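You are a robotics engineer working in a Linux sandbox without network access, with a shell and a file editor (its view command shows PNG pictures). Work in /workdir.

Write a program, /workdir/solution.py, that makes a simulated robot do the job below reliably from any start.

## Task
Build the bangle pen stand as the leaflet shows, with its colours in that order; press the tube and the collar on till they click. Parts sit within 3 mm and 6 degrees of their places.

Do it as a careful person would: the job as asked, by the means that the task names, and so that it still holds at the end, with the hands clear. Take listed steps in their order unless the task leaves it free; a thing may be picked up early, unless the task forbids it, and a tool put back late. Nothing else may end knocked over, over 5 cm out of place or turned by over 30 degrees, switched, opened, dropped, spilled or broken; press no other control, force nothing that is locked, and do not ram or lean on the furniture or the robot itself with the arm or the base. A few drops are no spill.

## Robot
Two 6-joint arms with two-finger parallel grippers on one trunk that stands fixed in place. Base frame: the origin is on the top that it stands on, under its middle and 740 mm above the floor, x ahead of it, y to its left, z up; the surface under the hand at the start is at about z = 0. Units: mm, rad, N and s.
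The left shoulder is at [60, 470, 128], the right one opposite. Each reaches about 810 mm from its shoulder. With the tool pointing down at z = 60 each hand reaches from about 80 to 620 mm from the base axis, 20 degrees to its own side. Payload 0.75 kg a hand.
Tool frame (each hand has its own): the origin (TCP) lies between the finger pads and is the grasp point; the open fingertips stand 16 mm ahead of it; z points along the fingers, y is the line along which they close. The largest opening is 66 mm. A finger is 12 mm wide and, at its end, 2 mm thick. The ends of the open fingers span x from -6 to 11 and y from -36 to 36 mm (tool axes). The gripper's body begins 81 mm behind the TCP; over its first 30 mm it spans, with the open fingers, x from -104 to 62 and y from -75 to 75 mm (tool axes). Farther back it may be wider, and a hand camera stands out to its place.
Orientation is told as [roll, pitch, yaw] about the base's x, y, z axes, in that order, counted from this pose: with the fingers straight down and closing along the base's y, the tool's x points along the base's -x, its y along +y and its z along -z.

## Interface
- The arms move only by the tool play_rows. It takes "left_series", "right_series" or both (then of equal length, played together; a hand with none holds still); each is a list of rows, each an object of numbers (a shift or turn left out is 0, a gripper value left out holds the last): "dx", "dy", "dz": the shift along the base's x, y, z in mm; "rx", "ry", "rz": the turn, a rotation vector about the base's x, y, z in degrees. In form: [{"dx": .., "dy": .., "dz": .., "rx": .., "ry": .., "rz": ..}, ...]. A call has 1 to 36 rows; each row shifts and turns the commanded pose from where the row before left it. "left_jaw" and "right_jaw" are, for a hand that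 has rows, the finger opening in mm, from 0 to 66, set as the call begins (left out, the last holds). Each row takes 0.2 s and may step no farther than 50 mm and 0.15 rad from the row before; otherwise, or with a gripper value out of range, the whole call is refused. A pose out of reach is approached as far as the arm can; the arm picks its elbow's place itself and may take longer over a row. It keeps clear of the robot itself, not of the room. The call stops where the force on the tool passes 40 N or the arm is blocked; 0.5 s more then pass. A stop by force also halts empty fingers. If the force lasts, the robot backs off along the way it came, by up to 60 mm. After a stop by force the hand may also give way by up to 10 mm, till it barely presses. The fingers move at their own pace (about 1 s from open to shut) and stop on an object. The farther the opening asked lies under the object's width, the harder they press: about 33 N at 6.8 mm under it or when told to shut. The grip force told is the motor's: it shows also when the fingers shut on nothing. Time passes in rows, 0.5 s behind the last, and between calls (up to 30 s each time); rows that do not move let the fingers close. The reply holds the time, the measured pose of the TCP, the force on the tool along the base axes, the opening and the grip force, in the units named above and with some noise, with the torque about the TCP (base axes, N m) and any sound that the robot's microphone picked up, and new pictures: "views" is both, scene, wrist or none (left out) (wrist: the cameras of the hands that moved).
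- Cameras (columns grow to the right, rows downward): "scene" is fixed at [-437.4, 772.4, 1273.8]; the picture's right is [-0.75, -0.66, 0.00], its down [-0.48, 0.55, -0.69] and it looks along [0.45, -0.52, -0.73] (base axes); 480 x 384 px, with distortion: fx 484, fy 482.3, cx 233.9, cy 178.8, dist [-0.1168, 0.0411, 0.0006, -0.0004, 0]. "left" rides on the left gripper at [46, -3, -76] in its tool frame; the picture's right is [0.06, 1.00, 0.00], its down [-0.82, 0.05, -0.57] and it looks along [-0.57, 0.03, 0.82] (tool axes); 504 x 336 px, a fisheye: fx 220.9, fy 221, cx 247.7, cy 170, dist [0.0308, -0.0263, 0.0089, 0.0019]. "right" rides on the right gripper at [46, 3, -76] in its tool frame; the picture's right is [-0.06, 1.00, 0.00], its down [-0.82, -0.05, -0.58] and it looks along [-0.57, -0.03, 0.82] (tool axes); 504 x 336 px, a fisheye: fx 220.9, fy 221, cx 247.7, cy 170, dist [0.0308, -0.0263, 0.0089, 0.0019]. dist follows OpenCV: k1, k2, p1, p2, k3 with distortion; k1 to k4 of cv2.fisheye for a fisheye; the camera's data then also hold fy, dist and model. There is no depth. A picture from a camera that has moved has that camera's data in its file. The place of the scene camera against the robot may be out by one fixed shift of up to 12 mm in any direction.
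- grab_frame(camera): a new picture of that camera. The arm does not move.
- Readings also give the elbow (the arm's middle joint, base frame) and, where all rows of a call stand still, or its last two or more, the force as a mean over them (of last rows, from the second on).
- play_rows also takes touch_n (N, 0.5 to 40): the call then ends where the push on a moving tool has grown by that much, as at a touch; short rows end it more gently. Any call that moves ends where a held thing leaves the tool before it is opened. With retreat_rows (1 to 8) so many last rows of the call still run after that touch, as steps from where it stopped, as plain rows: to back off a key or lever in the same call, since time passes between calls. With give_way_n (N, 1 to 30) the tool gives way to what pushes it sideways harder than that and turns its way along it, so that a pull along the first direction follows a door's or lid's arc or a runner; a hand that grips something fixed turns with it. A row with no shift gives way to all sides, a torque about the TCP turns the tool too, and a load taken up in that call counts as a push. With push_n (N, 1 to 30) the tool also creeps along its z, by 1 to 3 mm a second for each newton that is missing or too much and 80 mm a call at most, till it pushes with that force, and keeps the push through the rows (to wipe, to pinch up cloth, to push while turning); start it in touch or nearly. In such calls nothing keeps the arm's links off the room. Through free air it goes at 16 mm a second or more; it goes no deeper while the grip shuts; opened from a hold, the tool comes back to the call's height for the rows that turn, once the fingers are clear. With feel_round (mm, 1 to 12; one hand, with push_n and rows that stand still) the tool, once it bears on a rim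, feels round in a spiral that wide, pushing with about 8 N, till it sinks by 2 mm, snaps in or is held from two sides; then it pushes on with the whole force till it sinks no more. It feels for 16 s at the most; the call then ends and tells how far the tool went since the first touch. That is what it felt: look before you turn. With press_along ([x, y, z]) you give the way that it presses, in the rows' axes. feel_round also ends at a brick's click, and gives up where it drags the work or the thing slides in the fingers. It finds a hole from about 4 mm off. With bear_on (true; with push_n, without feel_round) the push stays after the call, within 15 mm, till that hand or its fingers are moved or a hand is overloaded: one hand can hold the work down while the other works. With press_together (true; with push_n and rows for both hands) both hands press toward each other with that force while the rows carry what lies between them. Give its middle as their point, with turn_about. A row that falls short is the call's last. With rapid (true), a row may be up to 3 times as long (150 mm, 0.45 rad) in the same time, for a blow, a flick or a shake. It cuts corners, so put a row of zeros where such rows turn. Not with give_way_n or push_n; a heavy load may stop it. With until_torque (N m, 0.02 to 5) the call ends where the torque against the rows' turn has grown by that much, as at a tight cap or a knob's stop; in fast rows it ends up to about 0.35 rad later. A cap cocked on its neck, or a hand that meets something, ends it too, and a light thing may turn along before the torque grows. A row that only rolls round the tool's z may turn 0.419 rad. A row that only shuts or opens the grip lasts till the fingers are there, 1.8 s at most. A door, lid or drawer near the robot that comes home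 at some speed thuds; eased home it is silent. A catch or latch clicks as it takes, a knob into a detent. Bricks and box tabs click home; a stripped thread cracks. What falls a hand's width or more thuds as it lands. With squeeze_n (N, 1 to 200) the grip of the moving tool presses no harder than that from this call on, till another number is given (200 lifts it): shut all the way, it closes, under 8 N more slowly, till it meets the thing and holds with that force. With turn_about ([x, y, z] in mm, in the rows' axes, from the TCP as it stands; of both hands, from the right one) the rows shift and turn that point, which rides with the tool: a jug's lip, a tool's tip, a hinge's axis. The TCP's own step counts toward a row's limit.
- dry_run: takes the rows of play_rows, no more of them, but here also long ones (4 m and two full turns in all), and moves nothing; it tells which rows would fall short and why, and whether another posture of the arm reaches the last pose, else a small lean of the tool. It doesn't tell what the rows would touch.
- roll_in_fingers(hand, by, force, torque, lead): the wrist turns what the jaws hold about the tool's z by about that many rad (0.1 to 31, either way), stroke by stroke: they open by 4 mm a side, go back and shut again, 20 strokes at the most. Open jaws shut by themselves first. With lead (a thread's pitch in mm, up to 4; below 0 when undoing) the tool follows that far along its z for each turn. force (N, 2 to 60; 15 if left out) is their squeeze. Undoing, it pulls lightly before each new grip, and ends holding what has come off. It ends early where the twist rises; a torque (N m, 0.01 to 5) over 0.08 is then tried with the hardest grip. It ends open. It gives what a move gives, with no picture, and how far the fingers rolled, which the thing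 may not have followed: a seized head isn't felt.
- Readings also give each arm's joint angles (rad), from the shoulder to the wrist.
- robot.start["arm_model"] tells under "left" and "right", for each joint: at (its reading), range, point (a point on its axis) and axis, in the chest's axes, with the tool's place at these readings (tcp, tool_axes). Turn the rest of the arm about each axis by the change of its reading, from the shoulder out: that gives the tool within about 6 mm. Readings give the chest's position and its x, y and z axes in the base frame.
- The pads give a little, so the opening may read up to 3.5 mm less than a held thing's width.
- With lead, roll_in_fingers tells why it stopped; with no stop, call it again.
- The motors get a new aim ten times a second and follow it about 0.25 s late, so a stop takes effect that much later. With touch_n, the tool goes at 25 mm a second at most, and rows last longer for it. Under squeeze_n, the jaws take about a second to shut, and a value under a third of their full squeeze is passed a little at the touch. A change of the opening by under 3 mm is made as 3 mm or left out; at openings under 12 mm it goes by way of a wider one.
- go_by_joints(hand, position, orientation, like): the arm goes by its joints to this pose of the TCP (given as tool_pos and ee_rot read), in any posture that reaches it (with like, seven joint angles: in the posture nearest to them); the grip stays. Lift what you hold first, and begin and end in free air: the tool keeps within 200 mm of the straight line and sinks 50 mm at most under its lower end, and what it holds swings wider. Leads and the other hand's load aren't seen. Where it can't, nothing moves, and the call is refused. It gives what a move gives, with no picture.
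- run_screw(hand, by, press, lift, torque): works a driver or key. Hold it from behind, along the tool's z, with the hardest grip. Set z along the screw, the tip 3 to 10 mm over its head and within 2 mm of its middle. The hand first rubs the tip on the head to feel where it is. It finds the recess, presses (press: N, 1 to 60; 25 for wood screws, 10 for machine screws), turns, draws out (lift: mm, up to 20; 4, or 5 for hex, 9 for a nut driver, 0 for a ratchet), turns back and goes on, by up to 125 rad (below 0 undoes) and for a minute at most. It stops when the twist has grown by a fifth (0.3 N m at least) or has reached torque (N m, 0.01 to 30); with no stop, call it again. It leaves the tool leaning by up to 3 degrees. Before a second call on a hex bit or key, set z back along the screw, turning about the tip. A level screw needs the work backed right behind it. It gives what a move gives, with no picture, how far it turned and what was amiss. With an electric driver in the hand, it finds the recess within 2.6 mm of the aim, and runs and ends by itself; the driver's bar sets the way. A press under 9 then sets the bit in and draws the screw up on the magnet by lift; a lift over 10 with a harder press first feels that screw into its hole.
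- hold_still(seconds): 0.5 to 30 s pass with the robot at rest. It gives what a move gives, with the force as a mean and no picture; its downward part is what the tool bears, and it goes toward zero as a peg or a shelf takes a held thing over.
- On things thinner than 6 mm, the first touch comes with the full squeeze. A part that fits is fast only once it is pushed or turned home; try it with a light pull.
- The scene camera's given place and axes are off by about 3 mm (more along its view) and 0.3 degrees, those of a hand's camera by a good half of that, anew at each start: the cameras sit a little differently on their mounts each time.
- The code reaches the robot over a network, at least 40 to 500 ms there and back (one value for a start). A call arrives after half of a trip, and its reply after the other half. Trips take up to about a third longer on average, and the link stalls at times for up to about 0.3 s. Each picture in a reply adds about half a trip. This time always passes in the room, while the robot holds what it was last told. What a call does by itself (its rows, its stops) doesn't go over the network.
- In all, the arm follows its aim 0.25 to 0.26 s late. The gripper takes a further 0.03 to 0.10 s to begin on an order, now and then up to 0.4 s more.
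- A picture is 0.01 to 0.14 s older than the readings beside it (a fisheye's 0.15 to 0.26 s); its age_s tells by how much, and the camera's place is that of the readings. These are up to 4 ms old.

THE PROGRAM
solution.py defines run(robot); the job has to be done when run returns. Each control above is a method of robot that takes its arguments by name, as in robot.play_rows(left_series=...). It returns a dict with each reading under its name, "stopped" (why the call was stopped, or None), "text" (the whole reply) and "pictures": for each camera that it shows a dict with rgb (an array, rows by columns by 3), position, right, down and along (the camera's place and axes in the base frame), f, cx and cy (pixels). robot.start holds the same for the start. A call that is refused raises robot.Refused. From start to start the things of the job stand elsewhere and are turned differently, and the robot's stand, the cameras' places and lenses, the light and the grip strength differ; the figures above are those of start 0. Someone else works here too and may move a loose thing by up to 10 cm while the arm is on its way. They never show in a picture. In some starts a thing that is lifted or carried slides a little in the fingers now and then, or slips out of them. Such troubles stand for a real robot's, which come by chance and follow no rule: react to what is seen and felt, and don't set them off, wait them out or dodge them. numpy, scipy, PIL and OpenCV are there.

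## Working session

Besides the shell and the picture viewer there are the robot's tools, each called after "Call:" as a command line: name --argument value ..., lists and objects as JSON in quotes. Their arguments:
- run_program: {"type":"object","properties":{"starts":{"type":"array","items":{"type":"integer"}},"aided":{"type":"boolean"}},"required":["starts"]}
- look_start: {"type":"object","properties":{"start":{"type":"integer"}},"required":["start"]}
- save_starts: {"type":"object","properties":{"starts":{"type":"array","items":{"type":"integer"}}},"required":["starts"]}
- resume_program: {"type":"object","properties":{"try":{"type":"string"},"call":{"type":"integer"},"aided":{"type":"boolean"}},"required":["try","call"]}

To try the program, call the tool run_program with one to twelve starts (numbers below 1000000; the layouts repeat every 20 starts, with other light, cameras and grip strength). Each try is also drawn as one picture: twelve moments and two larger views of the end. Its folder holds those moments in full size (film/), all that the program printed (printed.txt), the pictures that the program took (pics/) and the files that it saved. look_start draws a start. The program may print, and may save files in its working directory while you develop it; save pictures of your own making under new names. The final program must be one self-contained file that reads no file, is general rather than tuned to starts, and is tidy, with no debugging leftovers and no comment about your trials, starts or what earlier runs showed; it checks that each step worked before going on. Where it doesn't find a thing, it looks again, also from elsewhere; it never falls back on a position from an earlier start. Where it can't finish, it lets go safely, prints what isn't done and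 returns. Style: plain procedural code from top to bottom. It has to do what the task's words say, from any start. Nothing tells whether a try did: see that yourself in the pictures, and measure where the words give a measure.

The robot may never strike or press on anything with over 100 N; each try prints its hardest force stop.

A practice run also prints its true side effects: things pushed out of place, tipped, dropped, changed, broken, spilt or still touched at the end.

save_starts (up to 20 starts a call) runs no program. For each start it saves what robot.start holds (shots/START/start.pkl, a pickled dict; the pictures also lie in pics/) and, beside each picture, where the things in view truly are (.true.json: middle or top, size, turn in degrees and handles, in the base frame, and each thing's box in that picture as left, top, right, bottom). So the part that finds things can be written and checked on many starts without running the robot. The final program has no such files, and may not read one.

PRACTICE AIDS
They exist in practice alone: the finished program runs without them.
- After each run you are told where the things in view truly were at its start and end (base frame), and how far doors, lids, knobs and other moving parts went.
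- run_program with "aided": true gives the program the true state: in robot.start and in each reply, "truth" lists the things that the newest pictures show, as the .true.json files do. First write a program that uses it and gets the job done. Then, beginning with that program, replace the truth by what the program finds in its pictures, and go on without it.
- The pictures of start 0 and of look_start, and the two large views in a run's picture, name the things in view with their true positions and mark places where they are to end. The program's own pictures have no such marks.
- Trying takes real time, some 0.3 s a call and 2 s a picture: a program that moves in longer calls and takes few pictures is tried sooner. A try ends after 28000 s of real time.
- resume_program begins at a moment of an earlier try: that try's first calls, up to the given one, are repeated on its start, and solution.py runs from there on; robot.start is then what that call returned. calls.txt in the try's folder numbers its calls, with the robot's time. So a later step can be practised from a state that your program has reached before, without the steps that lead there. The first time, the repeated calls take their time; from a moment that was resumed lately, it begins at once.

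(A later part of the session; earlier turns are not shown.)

View /workdir/m.png

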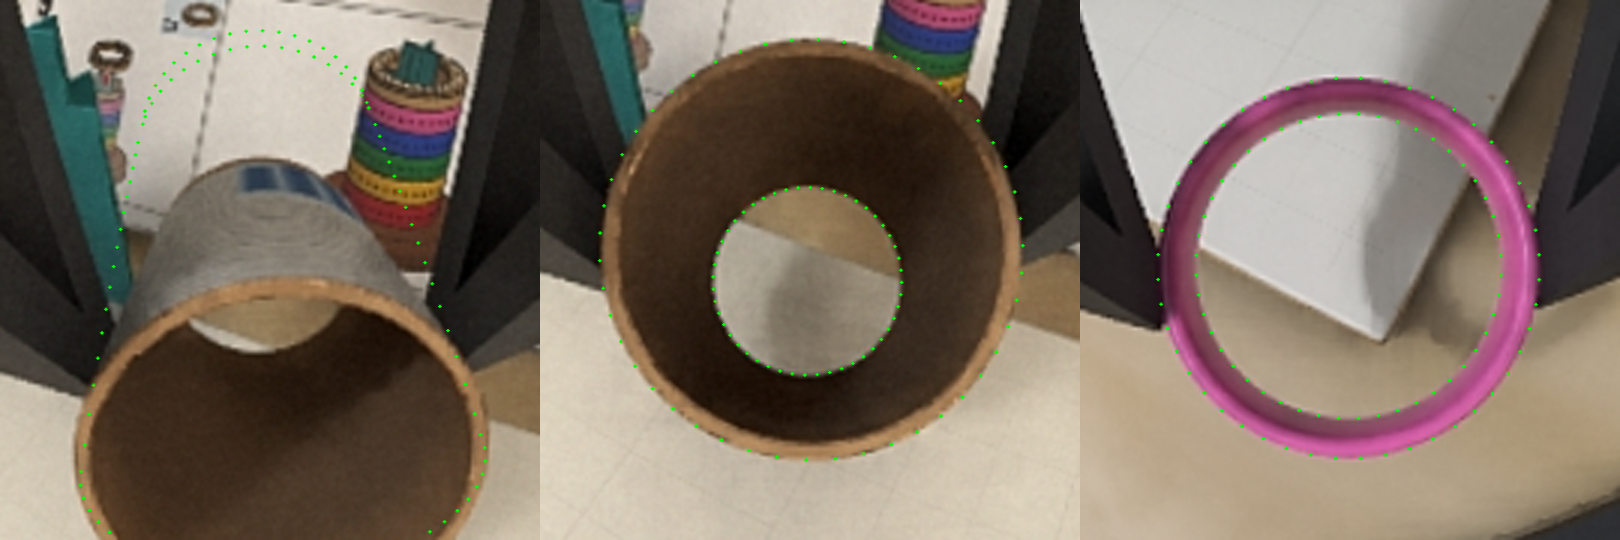

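```bash
cd /workdir; ls; ls src dev | head -100; wc -l src/*.py
```

```text
dev
m.png
m2.png
pics
runs
shots
solution.py
src
src_v1
src_v2
start0
dev:
a10.py
a13.py
a14.py
a15.py
c1.py
c2.py
c3.py
c4.py
c5.py
cam0.py
cams_004_start0.pkl
cams_004_start16.pkl
cams_004_start8.pkl
cams_005_start0.pkl
cams_all.pkl
col.py
collect.py
dbg.py
ed.py
exp2.py
exp3.py
exp4.py
exp5.py
exp6.py
exp7.py
exp8.py
h1.py
h2.py
inject.py
kin.py
lag.py
lib.py
montage.py
plot.py
pm.py
res.sh
s1.py
s10.py
s11.py
s12.py
s13.py
s14.py
s15.py
s16.py
s17.py
s18.py
s19.py
s2.py
s20.py
s21.py
s22.py
s23.py
s24.py
s25.py
s26.py
s27.py
s28.py
s29.py
s3.py
s30.py
s31.py
s32.py
s33.py
s34.py
s35.py
s36.py
s37.py
s38.py
s39.py
s4.py
s5.py
s6.py
s7.py
s8.py
s9.py
sheet.py
slides.py
sm.py
sv.py
t1.py
t2.py
t3.py
t4.py
t5.py
t6.py
vis.py
vis2.py

src:
p0_head.py
p1_camera.py
p2_shapes.py
p3_find.py
p4_motion.py
p5_plan.py
p6_steps.py
p7_handle.py
p8_run.py
  133 src/p0_head.py
  115 src/p1_camera.py
  168 src/p2_shapes.py
  330 src/p3_find.py
  184 src/p4_motion.py
  265 src/p5_plan.py
  140 src/p6_steps.py
  209 src/p7_handle.py
   85 src/p8_run.py
 1629 total
```

```bash
cd /workdir; cat src/p0*.py src/p1*.py src/p2*.py
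```

```text
"""Builds the bangle pen stand: tube onto the foot, five bangles, divider, pearl collar.

The hand cameras find the parts. The same pictures calibrate the arms, whose readings are some degrees off.
All lengths are in mm and all angles in rad. A pose is (position, matrix of axes) in the base frame.
"""
import itertools
from types import SimpleNamespace

import cv2
import numpy as np
from scipy.spatial.transform import Rotation

BANGLES = ['red', 'yellow', 'green', 'blue', 'pink']  # the leaflet's order, from the bottom up
SPARE = 'purple'
SIDES = {'left': 1, 'right': -1}
X, Y, Z = np.eye(3)
DOWN = np.diag([-1., 1, -1])
ORIGIN = np.zeros(3), np.eye(3)
BOARD_TOP = 12
HOVER = 50
ATTEMPTS = 6

# Heights of a part's middle: in its place, where it meets its narrow fit on the way down, and clear above the stand.
SEAT = {'tube': 70., **{name: 35.5 + 15 * k for k, name in enumerate(BANGLES)}, 'divider': 84., 'collar': 110.5}
ENTRY = {'tube': 80., **dict.fromkeys(BANGLES, 119.5), 'divider': 158., 'collar': 117.5}
ABOVE = {'tube': 102., **dict.fromkeys(BANGLES, 141.), 'divider': 177., 'collar': 152.}
# How far above a part's middle the fingertips hold it, and with what force (N). The card tube bears little.
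GRIP_DEPTH = {'tube': 22, **dict.fromkeys(BANGLES, -2), 'divider': 33, 'collar': -1}
SQUEEZE = {'tube': 8, **dict.fromkeys(BANGLES, 15), 'divider': 15, 'collar': 15}
# The parts that click: how far above their middle the fingertips are when they press, and at what opening.
PRESS_GRIP = {'tube': (28, 22), 'collar': (5.5, 46)}


class Trouble(Exception):
    """A step has not worked."""


# ---------------------------------------------------------------- geometry

def rot(vector):
    return cv2.Rodrigues(np.array(vector, float))[0]


def rotvec(matrix):
    return Rotation.from_matrix(matrix).as_rotvec()


def norm(vector):
    return np.linalg.norm(vector, axis=-1)


def unit(vector):
    return vector / (norm(vector)[..., None] + 1e-12)


def angle(a, b):
    return np.arccos(np.clip(unit(a) @ unit(b), -1, 1))


def compose(a, b):
    return a[0] + a[1] @ b[0], a[1] @ b[1]


def inverse(a):
    return -a[1].T @ a[0], a[1].T


def is_upright(pose):
    return pose[1][2, 2] > .7


# ---------------------------------------------------------------- arm

JOINT_LOW = np.array([-3.05, -1.81, .04, -3.05, -1.83, -3.05])
JOINT_HIGH = np.array([3.05, 1.22, 3.10, 3.05, 2.19, 3.05])
UPPER_ARM = np.array([59.5, 0, 300])
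FOREARM, HAND = 300, 200


def shoulder(side):
    return np.array([60, 470 * SIDES[side], 128.])


def chain(side, q):
    """Tool pose at joint angles q, and a point on and the direction of each joint's axis."""
    s = -SIDES[side]
    base = rot(Z * s * q[0])
    fore = base @ rot(Y * (q[1] + q[2]))
    rolled = fore @ rot(Z * s * q[3])
    tool = rolled @ rot(Y * q[4]) @ rot(Z * s * q[5])
    top = shoulder(side)
    elbow = top + base @ rot(Y * q[1]) @ UPPER_ARM
    wrist = elbow + FOREARM * fore[:, 2]
    points = np.array([top, top, elbow, wrist, wrist, wrist])
    axes = np.array([s * Z, base[:, 1], base[:, 1], s * fore[:, 2], rolled[:, 1], s * tool[:, 2]])
    return (wrist + HAND * tool[:, 2], tool), points, axes


def forward(side, q):
    return chain(side, q)[0]


def joints_for(side, pose):
    """Joint angles for a tool pose, with the elbow up and the wrist bent forward; None if out of reach."""
    s = -SIDES[side]
    wrist = pose[0] - HAND * pose[1][:, 2] - shoulder(side)
    upper, span = norm(UPPER_ARM), norm(wrist)
    if not 60 < span < upper + FOREARM:
        return None
    heading = np.arctan2(wrist[1], wrist[0])
    slope = np.arctan2(np.hypot(wrist[0], wrist[1]), wrist[2])
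    lean = slope - np.arccos((upper ** 2 + span ** 2 - FOREARM ** 2) / (2 * upper * span))
    pitch = slope + np.arccos((FOREARM ** 2 + span ** 2 - upper ** 2) / (2 * FOREARM * span))
    lean -= np.arctan2(UPPER_ARM[0], UPPER_ARM[2])
    m = (rot(Z * heading) @ rot(Y * pitch)).T @ pose[1]
    return np.array([s * heading, lean, pitch - lean, s * np.arctan2(m[1, 2], m[0, 2]),
                     np.arccos(np.clip(m[2, 2], -1, 1)), s * np.arctan2(m[2, 1], -m[2, 0])])


def read_pose(reply, side):
    turn = Rotation.from_euler('xyz', reply[side + '_ee_rot']).as_matrix()
    return np.array(reply[side + '_tool_pos'], float), turn @ DOWN


def read_joints(reply, side):
    """Joint angles from the tool's pose, or from the joints' own readings where the arm is nearly stretched."""
    q = joints_for(side, read_pose(reply, side))
    return np.delete(reply[side + '_joint angles'], 2) if q is None or q[2] < .4 else q


def aim(heading, lean=0., roll=0.):
    """Tool axes with the fingers leaning from straight down toward a heading, rolled about themselves."""
    return rot(Z * heading) @ rot(-Y * lean) @ rot(Z * roll) @ DOWN


# ---------------------------------------------------------------- pictures

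# Hue, its spread and least saturation.
COLOURS = {'red': (358, 11, .42), 'yellow': (44, 9, .58), 'green': (132, 22, .3), 'blue': (228, 16, .35),
           'pink': (328, 13, .3), 'purple': (276, 18, .3), 'divider': (178, 16, .3), 'collar': (34, 14, .25),
           'foot': (20, 14, .3), 'tube': (30, 12, .25)}
# What a finger hides from its camera, and three of its edges; y counts from the finger's pad.
FINGER_OUTLINE = np.array([(12, 60, -75), (22, 30, -56), (25, 28, -43), (7, 36, -16), (6.5, 1, 18), (5.5, -1.2, 18),
                           (-6, -1.2, 18), (-31, 5, -49), (-31, 5, -56), (-16, 4, -66), (-16, 4, -85)])
FINGER_EDGES = np.array([[(14.44, 14.91, -14), (8.33, 2.19, 16)], [(5.38, 0, 16), (-4, 0, 16)],
                         [(-1.35, -.05, 16), (-21.8, 5.67, -40)]])


def project(lens, points):
    """Pixels of points given in the frame of a fisheye camera."""
    k = lens['dist']
    radius = np.hypot(points[..., 0], points[..., 1]) + 1e-9
    t = np.minimum(np.arctan2(radius, points[..., 2]), 1.5)
    s = t * t
    scale = t * (1 + s * (k[0] + s * (k[1] + s * (k[2] + s * k[3])))) / radius
    return np.stack([lens['cx'] + lens['f'] * scale * points[..., 0],
                     lens['cy'] + lens['fy'] * scale * points[..., 1]], -1)


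def pixels(pic, points):
    return project(pic['lens'], (points - pic['pose'][0]) @ pic['pose'][1])


def sample(image, uv):
    flat = uv.reshape(-1, uv.shape[-2], 2).astype(np.float32)
    values = cv2.remap(image, flat[..., 0], flat[..., 1], cv2.INTER_LINEAR, borderValue=0)
    return values.reshape(uv.shape[:-1] + image.shape[2:])


def ramp(value, low, high):
    return np.clip((value - low) / (high - low), 0, 1).astype(np.float32)


def white_of(colours, usual):
    """The tint of a picture's pale pixels. Pale wood would mislead it, so it stays near the camera's usual tint."""
    high, low = colours.max(1), colours.min(1)
    pale = colours[(high - low < .27 * high) & (high > 90) & (high < 250)]
    white = np.median(pale / pale.mean(1, keepdims=True), 0) if len(pale) > 300 else np.ones(3, np.float32)
    return white if usual is None else np.clip(white, usual - .025, usual + .025)


def read_picture(w, side, reply):
    """A hand camera's picture, with the joint angles, the camera's mount and the pixels that show the scene."""
    raw = reply['pictures'][side]
    tool = read_pose(reply, side)
    u, _, v = np.linalg.svd(np.array([raw['right'], raw['down'], raw['along']]).T)
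    pic = {'side': side, 'lens': {key: raw[key] for key in ('f', 'fy', 'cx', 'cy', 'dist')},
           'mount': compose(inverse(tool), (np.array(raw['position'], float), u @ v)),
           'q': read_joints(reply, side), 'opening': reply[side + '_width'], 'rgb': raw['rgb'].astype(np.float32)}
    rows, cols = raw['rgb'].shape[:2]
    free = np.zeros((rows, cols), np.float32)
    cv2.circle(free, (int(raw['cx']), int(raw['cy'])), 242, 1, -1)
    free[:2] = free[-14:] = free[:, :2] = free[:, -2:] = 0
    finger = np.linspace(FINGER_OUTLINE[:-1], FINGER_OUTLINE[1:], 8, axis=1).reshape(-1, 3)
    for sign in (1, -1):
        points = (finger + Y * pic['opening'] / 2) * [1, sign, 1]
        uv = project(pic['lens'], (points - pic['mount'][0] - w.arms[side].camera_shift) @ pic['mount'][1])
        border = cols / 2 + sign * cols
        polygon = np.vstack([uv, (uv[-1, 0], 2 * rows), (border, 2 * rows), (border, uv[0, 1])])
        cv2.fillPoly(free, [polygon.round().astype(np.int32)], 0)
    pic['white'] = white_of(pic['rgb'][free > 0], w.arms[side].white)
    smooth = cv2.GaussianBlur(pic['rgb'], (0, 0), .6)
    unclipped = smooth * (1 + .25 * ramp(smooth, 248, 255) * ramp(smooth[..., 1:2], 230, 210))
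    hue, saturation, value = cv2.split(cv2.cvtColor(unclipped / pic['white'], cv2.COLOR_RGB2HSV))
    pic['hue'], pic['saturation'] = (hue / 2).round().astype(np.uint8), saturation * ramp(value, 15, 30)
    pic['free'], pic['maps'], pic['sightings'] = free, {}, []
    pic['pose'] = camera_pose(w, pic)
    return pic


def darkness(rgb):
    return -np.log(rgb.mean(2) + 10)


def colour_map(pic, name):
    """How much each pixel has the colour of a part, from 0 to 1."""
    if name not in pic['maps']:
        hue, spread, least = COLOURS[name]
        away = ((2 * np.arange(256, dtype=np.float32) - hue + 180) % 360 - 180) / spread
        likeness = np.exp(-.5 * np.minimum(away ** 4, 30))
        pic['maps'][name] = cv2.LUT(pic['hue'], likeness) * ramp(pic['saturation'], least - .1, least + .1)
    return pic['maps'][name]


def edge_pixels(lens, points, tangents, outward):
    """Pixels of edge points (camera frame) and the edge's outward normals in the picture."""
    uv = project(lens, points)
    normals = unit(project(lens, points + .1 * tangents) - uv)[:, ::-1] * [1, -1]
    return uv, normals * np.sign(((project(lens, points + .1 * outward) - uv) * normals).sum(1))[:, None]


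def seek_edges(rgb, free, inner, uv, normals, reach, floor):
    """Seeks along each normal for a sharp edge with the map `inner` on its inner side.

    Gives the offset, a score, and whether the place is in view. An edge without that colour scores up to `floor`.
    """
    steps = np.arange(-reach - 2.5, reach + 2.6, .5)
    lines = uv[:, None] + steps[None, :, None] * normals[:, None]
    profile, clear, colour = sample(rgb, lines), sample(free, lines) > .99, sample(inner, lines)
    slope = norm(profile[:, 2:] - profile[:, :-2])
    sharpest = (slope[:, 4:-4] >= slope[:, 3:-5]) & (slope[:, 4:-4] > slope[:, 5:-3])
    agrees = np.maximum(np.maximum(colour[:, 2:-8], colour[:, 3:-7]) - colour[:, 10:], np.reshape(floor, (-1, 1)))
    score = ramp(slope[:, 4:-4], 2, 22) * sharpest * agrees * clear[:, :-10] * clear[:, 10:]
    score = score * np.exp(-.5 * (steps[5:-5] / reach) ** 2)
    i, k = np.arange(len(uv)), score.argmax(1)
    a, b, c = slope[i, k + 3], slope[i, k + 4], slope[i, k + 5]
    offset = steps[k + 5] + np.clip(.25 * (a - c) / np.minimum(a - 2 * b + c, -1e-6), -.5, .5)
    return offset, score[i, k], clear[:, len(steps) // 2 - 4] & clear[:, len(steps) // 2 + 4]


# ---------------------------------------------------------------- shapes of the parts, and their fit to pictures

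def circle(radius, height, count=48):
    a = (np.arange(count) + .5) * 2 * np.pi / count
    return np.c_[radius * np.cos(a), radius * np.sin(a), np.full(count, height)], np.c_[-np.sin(a), np.cos(a), 0 * a]


def turned_shape(profile, rims=None, barrel=None, marks=()):
    """A solid of revolution with a profile of (radius, height) points.

    `rims` are the corners that make its outline, `barrel` is a plain side (radius, from, to) and
    `marks` are circles (radius, height, way) where the part's colour ends toward that way along the axis.
    """
    profile = np.array(profile, float)
    grid = np.zeros((1800, 600), np.uint8)
    cv2.fillPoly(grid, [np.round((profile + [0, 60]) * 160).astype(np.int32)], 1, shift=4)

    def inside(points):
        radius = np.minimum(np.hypot(points[..., 0], points[..., 1]) * 10 + .5, 599).astype(int)
        return grid[np.clip(points[..., 2] * 10 + 600.5, 0, 1799).astype(int), radius] > 0

    circles = [circle(*corner) for corner in (profile if rims is None else rims)]
    sections = np.stack([circle(*corner, 24)[0] for corner in profile], 1)
    return {'points': np.vstack([c[0] for c in circles]), 'tangents': np.vstack([c[1] for c in circles]),
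            'inside': inside, 'size': norm(profile).max(), 'barrel': barrel, 'marks': marks,
            'pieces': np.hstack([sections, np.roll(sections, 1, 0)])}


def divider_shape(lowest=-50):
    """A cross of four vanes that are narrower at the top, with its edges above some height."""
    corners = np.array([(2, -46), (21.2, -46), (21.2, 24), (12, 24), (12, 46), (2, 46)])
    points, tangents = [], []
    for a, b in zip(corners, corners[1:]):
        for r, z in np.linspace(a, b, int(norm(b - a) / 6) + 4)[1:-1]:
            for quarter, face in itertools.product(range(4), (1, -1)) if z > lowest else ():
                turn = rot(Z * quarter * np.pi / 2)
                points.append(turn @ [r, face, z])
                tangents.append(turn @ unit(np.array([b[0] - a[0], 0, b[1] - a[1]])))

    def inside(p):
        x, y, z = abs(p[..., 0]), abs(p[..., 1]), p[..., 2]
        return (np.minimum(x, y) < 1) & (abs(z) < 46) & (np.maximum(x, y) < np.where(z < 24, 21.2, 12))

    vane = np.array([(r, face, z) for r, z in corners for face in (1, -1)])
    return {'points': np.array(points), 'tangents': np.array(tangents), 'inside': inside, 'size': 52,
            'barrel': None, 'marks': (), 'pieces': np.array([vane @ rot(Z * k * np.pi / 2) for k in range(4)])}


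FOOT_RIMS = [(50, -12.7), (50, -2.3), (46.3, 2.3)]
SHAPES = dict.fromkeys(BANGLES + [SPARE], turned_shape([(26, -6.6), (28.9, -6.6), (28.9, 6.6), (26, 6.6)]))
COLLAR_RIMS = [(29.4, -5), (29.4, 5.3), (19.3, 5.3), (19.3, 2.4)]
SHAPES['collar'] = turned_shape(COLLAR_RIMS + [(24.5, 2.4), (24.5, -5)], rims=COLLAR_RIMS)
SHAPES['foot'] = turned_shape([(0, -13)] + FOOT_RIMS + [(22, 2.5), (22, 11), (20, 13), (0, 13)], rims=FOOT_RIMS)
TUBE_RIMS = [(24.5, -42), (24.5, 42), (22.5, 42)]
SHAPES['tube'] = turned_shape([(22.5, -42)] + TUBE_RIMS, rims=TUBE_RIMS, barrel=(24.5, -38, 30),
                              marks=[(24.5, 34, -1), (24.5, -42, 1)])
SHAPES['divider'] = divider_shape()
DIVIDER_TOP = divider_shape(20)


def outline(shape, eye):
    """Edges seen from `eye` (in the part's frame): points, tangents, outward directions, least colour scores."""
    points, tangents = shape['points'], shape['tangents']
    floors = np.full(len(points), .15 if shape['barrel'] is None else .6)
    if shape['barrel'] is not None and np.hypot(*eye[:2]) > shape['barrel'][0] + 1:
        radius, low, high = shape['barrel']
        count = int(min(16, 2 + 36 * np.sqrt(eye[:2] @ eye[:2] - radius ** 2) / norm(eye)))
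        for sign in (1, -1):
            a = np.arctan2(eye[1], eye[0]) + sign * np.arccos(radius / np.hypot(*eye[:2]))
            line = np.linspace(low, high, count)[:, None] * Z + [radius * np.cos(a), radius * np.sin(a), 0]
            points, tangents = np.vstack([points, line]), np.vstack([tangents, np.tile(Z, (count, 1))])
            floors = np.r_[floors, np.ones(count)]
    sight = unit(points - eye)
    outward = unit(np.cross(sight, tangents))
    steps = np.arange(-shape['size'], shape['size'], .7) - (points * sight).sum(1)[:, None]
    rays = points[:, None] + steps[..., None] * sight[:, None]
    hits = [shape['inside'](rays + sign * .35 * outward[:, None]).any(1) for sign in (1, -1)]
    keep = hits[0] != hits[1]
    edges = [(points[keep], tangents[keep], np.where(hits[0][:, None], -outward, outward)[keep], floors[keep])]
    for radius, height, way in shape['marks']:
        points, tangents = circle(radius, height)
        keep = (unit(eye - points) * points * [1, 1, 0]).sum(1) > .03 * radius
        if not (keep[:, None] & (norm(points[:, None] - edges[0][0]) < .01)).any():
            edges.append((points[keep], tangents[keep], np.tile(Z * way, (keep.sum(), 1)), np.full(keep.sum(), .15)))
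    if shape['barrel'] is not None and 60 < eye[2] < 180:
        points, tangents = circle(22.5, 42)
        keep = points @ unit(eye * [1, 1, 0]) > 0
        edges.append((points[keep], tangents[keep], points[keep] * [1, 1, 0] / 22.5, np.full(keep.sum(), .6)))
    return [np.concatenate(column) for column in zip(*edges)]


def fit_part(pics, name, pose, slack, reaches=(5, 3, 2), shape=None):
    """Fits a part's outline to the edges in some pictures, starting at `pose`.

    `slack` is how far the pose may be off: three shifts and three turns, along the base's axes.
    Gives the pose, the share of the outline that is in view, and the share of that which lies on edges.
    """
    position, axes = pose
    bias, weights = 0., 1 / np.r_[slack, .3] ** 2
    for reach in reaches:
        found, total, shown = [], 1, 0
        for pic in pics:
            local = compose(inverse(pic['pose']), (position, axes))
            points, tangents, outward, floors = outline(shape or SHAPES[name], inverse(local)[0])
            total += len(points)
            if len(points) and local[0][2] > .2 * norm(local[0]):
                uv, normals = edge_pixels(pic['lens'], points @ local[1].T + local[0], tangents @ local[1].T,
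                                          outward @ local[1].T)
                colour = colour_map(pic, name)
                offset, score, seen = seek_edges(pic['rgb'], pic['free'], colour, uv, normals, reach, floors)
                shown += seen.sum()
                edges, k = uv + offset[:, None] * normals, seen & (score > .08)
                found.append((pic, points[k], edges[k], normals[k], np.minimum(2 * score[k], 1)))
        if sum(len(item[1]) for item in found) < 14:
            return SimpleNamespace(pose=pose, view=shown / total, match=0., count=0)
        trust = np.concatenate([item[4] for item in found])
        for _ in range(4):
            errors, slopes = [], []
            for pic, points, uv, normals, _ in found:
                arms = points @ axes.T
                along = (pixels(pic, arms + position + np.r_[[[0, 0, 0]], np.eye(3) / 100][:, None]) * normals).sum(2)
                errors.append(along[0] - (uv * normals).sum(1) + bias)
                slope = (along[1:] - along[0]).T * 100
                slopes.append(np.c_[slope, np.cross(arms, slope), np.ones(len(arms))])
            error, slope = np.concatenate(errors), np.vstack(slopes)
            weighted = slope.T * 4 * trust / (1 + (4 * error / reach) ** 2)
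            away = np.r_[position - pose[0], rotvec(axes @ pose[1].T), bias]
            change = -np.linalg.solve(weighted @ slope + np.diag(weights), weighted @ error + weights * away)
            position, axes, bias = position + change[:3], rot(change[3:6]) @ axes, bias + change[6]
    count = (trust * (abs(error) < .8)).sum()
    return SimpleNamespace(pose=(position, axes), view=shown / total, match=count / max(shown, 1), count=count)


def hidden(pic, parts):
    """A picture without the pixels that some parts (pairs of name and pose) cover."""
    covered = np.zeros(pic['free'].shape, np.uint8)
    for name, (position, axes) in parts:
        for uv in pixels(pic, SHAPES[name]['pieces'] @ axes.T + position):
            cv2.fillConvexPoly(covered, cv2.convexHull(uv.round().astype(np.int32)), 1)
    return dict(pic, free=pic['free'] * (1 - cv2.dilate(covered, np.ones((3, 3)))), plan=[None])


def facing(pic, pose, radius, heights, least=.3):
    """Points on the side of a round part that is turned toward the camera."""
    points = np.vstack([circle(radius, height)[0] for height in heights])
    eye = compose(inverse(pose), pic['pose'])[0]
    return points[(unit(eye - points) * points * [1, 1, 0]).sum(1) > least * radius] @ pose[1].T + pose[0]


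def seen_at(pic, image, points):
    """The values of an image at those of some points that the picture shows."""
    uv = pixels(pic, np.vstack([points, pic['pose'][0]]))[None]
    return sample(image, uv)[0, :-1][sample(pic['free'], uv)[0, :-1] > .99]


def tube_likeness(pic, pose):
    """Whether a picture shows the brown band, the pale barrel and the brown inside where a pose puts them."""
    places = [facing(pic, pose, 24.5, (-34, -20, -5), .05), facing(pic, pose, 24.5, (37, 39), .05)]
    places += [np.vstack([circle(radius, end, 12)[0] for radius in (8, 16)]) @ pose[1].T + pose[0] for end in (-42, 42)
               if unit(compose(inverse(pose), pic['pose'])[0] - end * Z)[2] * np.sign(end) > .25]
    colours = [seen_at(pic, pic['rgb'], points) for points in places]
    if min(len(colour) for colour in colours[:2]) < 4:
        return .5
    barrel, *browns = (np.median(colour, 0) + 1 for colour in colours if len(colour) > 3)
    warmth = min(np.log(brown[0] / brown[2] * barrel[2] / barrel[0]) for brown in browns)
    return ramp(warmth, .1, .33) * ramp(browns[0][0] / barrel[0], .35, .6)
```

```bash
cd /workdir; cat src/p3*.py
```

```text
# ---------------------------------------------------------------- finding the parts

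CELL = 2.5
GRID = np.stack(np.meshgrid(np.arange(-20, 600., CELL), np.arange(-440, 441., CELL), [0.], indexing='ij'), -1)[:, :, 0]
ROUND_PARTS = ['foot'] + BANGLES + [SPARE, 'collar']
# Height of a part's middle when it lies on the board.
REST = dict(dict.fromkeys(BANGLES + [SPARE], 19.5), foot=25., collar=17.5, tube=36.5, divider=58.)


def in_view(pic, point):
    return sample(pic['free'], pixels(pic, point + 15 * np.r_[np.eye(3), -np.eye(3)][None])).mean() > .6


def plan_view(pics, name, height):
    """A part's colour on a level plane, as a mean over the pictures, and where they show that plane."""
    colour = count = 0
    for pic in pics:
        key = (height, *pic['pose'][0])
        if pic.get('plan', [None])[0] != key:
            uv = pixels(pic, GRID + Z * height).astype(np.float32)
            near = norm(GRID - pic['pose'][0]) < 1.8 * pic['pose'][0][2] + 60
            pic['plan'] = key, uv, sample(pic['free'], uv) * near
        _, uv, free = pic['plan']
        colour, count = colour + sample(colour_map(pic, name), uv) * free, count + free
    return colour / np.maximum(count, 1), np.minimum(count, 1)


def window(size):
    """Coordinates of the cells of a square mask that reaches `size` from its middle."""
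    cells = int(size / CELL)
    return np.mgrid[-cells:cells + 1, -cells:cells + 1] * CELL


def mean_under(view, mask):
    """The mean colour under a mask at each place of a plan view, and the share of the mask that is in view."""
    mask = (mask / mask.sum()).astype(np.float32)
    colour, free = (cv2.filter2D(image, -1, mask, borderType=cv2.BORDER_CONSTANT) for image in view)
    return colour / np.maximum(free, .05), free


def contrast(view, mask, *surroundings):
    """How much more colour a plan view shows under a mask than under each of some others."""
    colour, free = mean_under(view, mask)
    beside = [mean_under(view, around) for around in surroundings]
    return np.min([(colour - mean) * share for mean, share in beside], 0) * (free > .55)


def peaks(w, score, count, least):
    """The best cells of a score over the grid, at least 2 cm apart and in front of the leaflet."""
    score, cells = score * (GRID[..., 0] < (w.parts['foot'][0][0] + 235 if 'foot' in w.parts else np.inf)), []
    while len(cells) < count and score.max() > least:
        i, k = np.unravel_index(score.argmax(), score.shape)
        cells.append((i, k))
        score[max(i - 8, 0):i + 9, max(k - 8, 0):k + 9] = 0
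        least = max(least, .5 * score.max())
    return cells


def rated_fit(pics, name, guess, slack, reaches):
    """Fits a guess to the nearest pictures that show it. The match counts only as far as the rest agrees."""
    if len(pics) > 1:
        showing = [pic for pic in pics if in_view(pic, guess[0])]
        pics = sorted(showing, key=lambda pic: norm(pic['pose'][0] - guess[0]))[:4]
    fit = fit_part(pics, name, guess, slack, reaches)
    fit.match *= fit.view > (.3 if name == 'divider' else .45)
    if name == 'tube' and fit.match:
        fit.match *= .5 + .5 * np.median([tube_likeness(pic, fit.pose) for pic in pics])
    return fit


def best_fit(pics, name, guesses, slack, least=.45, tries=0, good=.8):
    """The best fit from some guesses, or None. Till one is good, it makes so many tries from poses around them."""
    fits = [rated_fit(pics, name, guess, slack, (7, 4, 2)) for guess in guesses]
    best = max(fits, key=lambda fit: fit.match, default=None)
    random = np.random.default_rng(0)
    for k in range(tries):
        if not best or best.match > good:
            break
        (position, axes), scale = ((guesses[k // 3 % len(guesses)], 1), (best.pose, .5), (best.pose, .15))[k % 3]
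        step = random.normal(size=6) * slack * scale
        top, turn = .7 * SIZES[name][1] * axes[:, 2], rot(step[3:])
        fit = rated_fit(pics, name, (position + step[:3] + top - turn @ top, turn @ axes), slack, (14, 8, 4, 2))
        if fit.match > best.match + .03:
            best = fit
    return best if best and best.match > least else None


def round_places(w, pics, name, count, height=18):
    """Where the pictures show a ring or a disc of a part's colour at some height."""
    radii = {'foot': (0, 25, 44, 57), 'collar': (13, 20, 28, 36), 'tube': (0, 0, 22, 31)}
    hole, inner, outer, beyond = radii.get(name, (17, 24, 31, 38))
    radius = np.hypot(*window(beyond + 8))
    view = plan_view(pics, name, height)
    if (view[0] > .3).sum() < 30:
        return []
    around = (radius < hole) * 4. + (radius > beyond) * (radius < beyond + 8)
    score = contrast(view, (radius > inner) & (radius < outer), around)
    return [GRID[cell] + Z * height for cell in peaks(w, score, count, .12)]


def find_round(w, pics, name):
    """A bangle, the collar or the foot, lying flat or tilted where no other round part is."""
    taken = [pose[0] for alike, pose in w.parts.items() if alike != name and alike in ('foot', 'yellow', 'collar')]
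    places = [place for place in round_places(w, pics, name, 5)
              if name not in ('yellow', 'collar') or all(norm(place - spot) > 30 for spot in taken)]
    fit = best_fit(pics, name, [(place, np.eye(3)) for place in places[:3]], [10, 10, 10, .1, .1, .01], .3)
    return fit and refit_round(pics, name, fit.pose[0])


def refit_round(pics, name, place):
    """The best fit near a place. A part is taken to lie flat unless a tilt fits clearly better."""
    flat = best_fit(pics, name, [(place, np.eye(3))], [6, 6, 6, .005, .005, .005])
    if name == 'foot' or (flat and flat.match > .85):
        return flat
    guesses = [(place, rot(.28 * axis)) for axis in (X, -X, Y, -Y, 0 * Z)]
    tilted = best_fit(pics, name, guesses, [6, 6, 6, .2, .2, .01])
    if tilted and (not flat or (tilted.match > flat.match + .04 and angle(tilted.pose[1][:, 2], Z) > .07)):
        return tilted
    return flat


def lying(heading):
    """Axes of a part that lies with its top toward a heading."""
    return rot(Z * heading) @ rot(Y * np.pi / 2)


def find_tube(w, pics):
    """The tube, lying (a brown band at the end of a pale barrel) or standing (a brown disc high up)."""
    view = plan_view(pics, 'tube', 58)
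    x, y = window(72)
    headings, scores = np.radians(np.arange(0, 360, 12)), []
    for heading in headings:
        along, across = x * np.cos(heading) + y * np.sin(heading), abs(y * np.cos(heading) - x * np.sin(heading))
        barrel = [(along > low) & (along < high) & (across < 15) for low, high in ((-18, -7), (-68, -18))]
        scores.append(contrast(view, (abs(along) < 4) & (across < 13), *barrel))
    scores, guesses = np.array(scores), []
    for cell in peaks(w, scores.max(0), 8, .2):
        axes = lying(headings[scores[:, cell[0], cell[1]].argmax()])
        guesses.append((GRID[cell] + Z * REST['tube'] - 37.5 * axes[:, 2], axes))
    fit = best_fit(pics, 'tube', guesses, [10, 10, 2, .03, .03, .2], .2)
    fits = [fit and refit_tube(w, pics, fit.pose)]
    fits += [refit_tube(w, pics, (place - 42 * Z, np.eye(3))) for place in round_places(w, pics, 'tube', 2, 98)]
    return max((fit for fit in fits if fit and fit.match > .68), key=lambda fit: fit.match, default=None)


def refit_tube(w, pics, pose):
    """The best fit near a pose, trying a lying tube's band at either end. It rests flat unless it clearly doesn't."""
    position, axes = pose
    if is_upright(pose):
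        return best_fit(pics, 'tube', [pose], [6, 6, 8, .05, .05, .01], .65, 12)
    axes = lying(np.arctan2(axes[1, 2], axes[0, 2]))
    position = np.r_[position[:2], ground(w, position) + LYING['tube']]
    guesses = [(position + axes @ [0, aside, back], rot(Z * turn) @ axes)
               for aside in (0, -6, 6) for back, turn in ((0, 0), (-8, np.pi))]
    flat = best_fit(pics, 'tube', guesses, [6, 6, .7, .01, .01, .15], .55, 36, .75)
    if flat and flat.match > .78:
        return flat
    loose = best_fit(pics, 'tube', [pose] + guesses[:2], [6, 6, 6, .15, .15, .15], .6, 36)
    return loose if loose and (not flat or loose.match > flat.match + .08) else flat


def find_divider(w, pics):
    """The standing divider: its colour at several heights over one place."""
    disc = np.hypot(*window(6)) < 6
    score = np.mean([mean_under(plan_view(pics, 'divider', height), disc)[0] for height in (20, 55, 95)], 0)
    guesses = [(GRID[cell] + Z * REST['divider'], rot(Z * yaw))
               for cell in peaks(w, score, 2, .5) for yaw in np.radians([0, 22, 45, 67])]
    return best_fit(pics, 'divider', guesses, [10, 10, 2, .02, .02, .3])


def find_fallen(w, pics, name):
    """A ring that stands on its edge, or the divider lying on two of its vanes."""
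    score = mean_under(plan_view(pics, name, BOARD_TOP + LYING[name]), np.hypot(*window(18)) < 18)[0]
    guesses = [grounded(w, name, spun((GRID[cell], lying(heading)), np.pi / 4))
               for cell in peaks(w, score, 1, .35) for heading in np.radians(range(0, 360, 20))]
    return best_fit(pics, name, guesses, [10, 10, 2, .03, .03, .2], .6, 18)


def find_caught(w, pics, name):
    """A ring that has caught on the tube's rim."""
    places = [place for place in round_places(w, pics, name, 2, 115) if norm(place - over_foot(w, 115)[0]) < 35]
    return best_fit(pics, name, [(place, np.eye(3)) for place in places], [8, 8, 8, .25, .25, .01], .5, 30)


def seek(w, pics, name):
    """Seeks a part anywhere in some pictures. After a mishap it may also lie otherwise, if that fits clearly better."""
    if name == 'tube':
        return find_tube(w, pics)
    fit = find_divider(w, pics) if name == 'divider' else find_round(w, pics, name)
    if name in w.tumbled:
        for finder in [find_fallen] + [find_caught] * (name != 'divider'):
            odd = None if fit and fit.match > .85 else finder(w, pics, name)
            fit = odd if odd and (not fit or odd.match > fit.match + .08) else fit
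    return fit


def find(w, pics, name):
    fit = seek(w, pics, name)
    if fit:
        note_part(w, name, fit.pose)
    return fit


def note_part(w, name, pose):
    """Notes a part's pose. A round part that has been moved becomes a new landmark."""
    w.parts[name] = pose
    if name in ROUND_PARTS and (name not in w.mark_of or norm(w.marks[w.mark_of[name]].place - pose[0]) > 6):
        w.mark_of[name] = len(w.marks)
        w.marks.append(SimpleNamespace(name=name, place=pose[0]))


# ---------------------------------------------------------------- calibration

ERROR_SIZES = np.array([.017, .009, .007, .05, .035, .05, 1.5, 1.5, 1.5, 7, 4, 2, .003, .003, .003])


def calibrate_camera(w, side):
    """Finds the camera's usual tint and, from the edges of the open fingers, how far it sits off its place."""
    pics = [pic for pic in w.pics if pic['side'] == side]
    w.arms[side].white = np.median([pic['white'] for pic in pics], 0)
    pic, shift = pics[-1], np.zeros(3)
    rgb = np.percentile([p['rgb'] for p in pics], 70, 0).astype(np.float32)
    dark = darkness(rgb)
    edges = FINGER_EDGES + Y * pic['opening'] / 2
    points = np.linspace(edges[:, 0], edges[:, 1], 20, axis=1)[:, 3:-2].reshape(-1, 3)
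    tangents = np.repeat(unit(FINGER_EDGES[:, 1] - FINGER_EDGES[:, 0]), 15, 0)
    outward = np.repeat([X, -Y, -Y], 15, 0)
    points, tangents, outward = (np.vstack([v, v * [1, -1, 1]]) @ pic['mount'][1] for v in (points, tangents, outward))
    for reach in (12, 6, 3, 2):
        local = points - (pic['mount'][0] + shift) @ pic['mount'][1]
        uv, normals = edge_pixels(pic['lens'], local, tangents, outward)
        offset, score, _ = seek_edges(rgb, np.ones_like(dark), dark, uv, normals, reach, 0)
        moved = project(pic['lens'], local - pic['mount'][1][:, None] / 100)
        slope = ((moved - uv) * normals).sum(2).T * 100
        change = np.zeros(3)
        for _ in range(5):
            weighted = slope.T * 4 * score / (1 + (4 * (slope @ change - offset) / reach) ** 2)
            change = np.linalg.solve(weighted @ slope + np.eye(3) / 4, weighted @ offset - shift / 4)
        shift = shift + change
    w.arms[side].camera_shift = shift


def on_board(w, position, margin):
    return (abs(position[:2] - w.parts['foot'][0][:2] - [40, 0]) < np.array([140, 280]) - margin).all()


def calibrate(w, rounds):
    """Adjusts both arms' errors and the landmarks' places until all sightings agree.

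    A landmark is a round part at one place. `rounds` are the scales at which sightings count as wrong.
    """
    sides = list(w.arms)
    for scale in rounds:
        size = 30 + 3 * len(w.marks)
        weights = np.r_[np.tile(1 / ERROR_SIZES ** 2, 2), np.full(size - 30, 1e-6)]
        pull = np.r_[-weights[:30] * np.concatenate([w.arms[side].errors for side in sides]), np.zeros(size - 30)]
        for k, mark in enumerate(w.marks):
            off = REST[mark.name] - mark.place[2]
            if mark.name == 'foot' or on_board(w, mark.place, 5):
                weights[32 + 3 * k] = 16 / (1 + (off / (.6 * scale)) ** 2) ** (1 if mark.name == 'foot' else 2)
                pull[32 + 3 * k] = weights[32 + 3 * k] * off
        normal = np.diag(weights)
        for pic in w.pics:
            eye, axes = pic['pose'] = camera_pose(w, pic)
            arm = w.arms[pic['side']]
            tool, points, directions = chain(pic['side'], pic['q'] + arm.errors[:6])
            for k, seen in pic['sightings']:
                place = w.marks[k].place
                local, ray, distance = (place - eye) @ axes, unit(seen), norm(seen)
                slope = axes.T @ np.c_[-np.cross(directions, place - points).T, -tool[1], -np.eye(3)]
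                slope = np.c_[slope, np.cross(local, np.eye(3)).T, axes.T]
                along = np.outer(ray, ray)
                whiten = along / (.5 + distance ** 2 / 15000) + (np.eye(3) - along) / (.3 + .001 * distance)
                off, slope = whiten @ (seen - local), whiten @ slope
                trust = 1 / (1 + off @ off / (3 * scale) ** 2) ** 2
                columns = np.r_[15 * sides.index(pic['side']) + np.arange(15), 30 + 3 * k + np.arange(3)]
                normal[np.ix_(columns, columns)] += trust * slope.T @ slope
                pull[columns] += trust * slope.T @ off
        change = np.linalg.solve(normal, pull)
        for i, side in enumerate(sides):
            w.arms[side].errors += change[15 * i:15 * i + 15]
        for k, mark in enumerate(w.marks):
            mark.place = mark.place + change[30 + 3 * k:33 + 3 * k]
    for pic in w.pics:
        pic['pose'] = camera_pose(w, pic)
    for name, k in w.mark_of.items():
        w.parts[name] = w.marks[k].place, w.parts[name][1]


def add_sightings(w, pic):
    """Measures the landmarks that a picture shows at their places, and gives their names."""
    pic['sightings'] = []
    for name, k in w.mark_of.items():
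        pose = w.parts[name]
        distance = norm(pose[0] - pic['pose'][0])
        if distance < 450 and in_view(pic, pose[0]):
            fit = fit_part([pic], name, pose, [4, 4, 4, .005, .005, .005], (6, 3, 2))
            if fit.view > .55 and fit.match > .55 and norm(fit.pose[0] - pose[0]) < 4 + distance / 40:
                pic['sightings'].append((k, compose(inverse(pic['pose']), fit.pose)[0]))
    return [w.marks[k].name for k, _ in pic['sightings']]


def first_calibration(w):
    """Calibrates from pictures whose places are still centimetres off, and tells whether they show the foot."""
    w.marks, w.mark_of, w.parts = [], {}, {}
    for name in ('foot', 'red', 'green', 'blue', 'pink', SPARE):
        fits = [(pic, best_fit([pic], name, [(place, np.eye(3)) for place in round_places(w, [pic], name, 2)],
                               [25, 25, 25, .1, .1, .01], .55)) for pic in w.pics]
        fits = [(pic, fit.pose) for pic, fit in fits if fit and abs(fit.pose[0][2]) < 70]
        if fits:
            places = np.array([pose[0] for _, pose in fits])
            near = norm(places[:, None] - places) < 50
            note_part(w, name, (np.median(places[near[near.sum(1).argmax()]], 0), np.eye(3)))
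            for pic, pose in fits:
                pic['sightings'].append((w.mark_of[name], compose(inverse(pic['pose']), pose)[0]))
    if 'foot' not in w.parts:
        return False
    calibrate(w, [30, 30, 15, 8, 4, 2])
    w.marks, w.mark_of, w.parts = [], {}, {}
    for name in ROUND_PARTS:
        find(w, w.pics, name)
    if 'foot' not in w.parts:
        return False
    for _ in range(2):
        for pic in w.pics:
            add_sightings(w, pic)
        calibrate(w, [3, 1.5, 1, 1])
    return True
```

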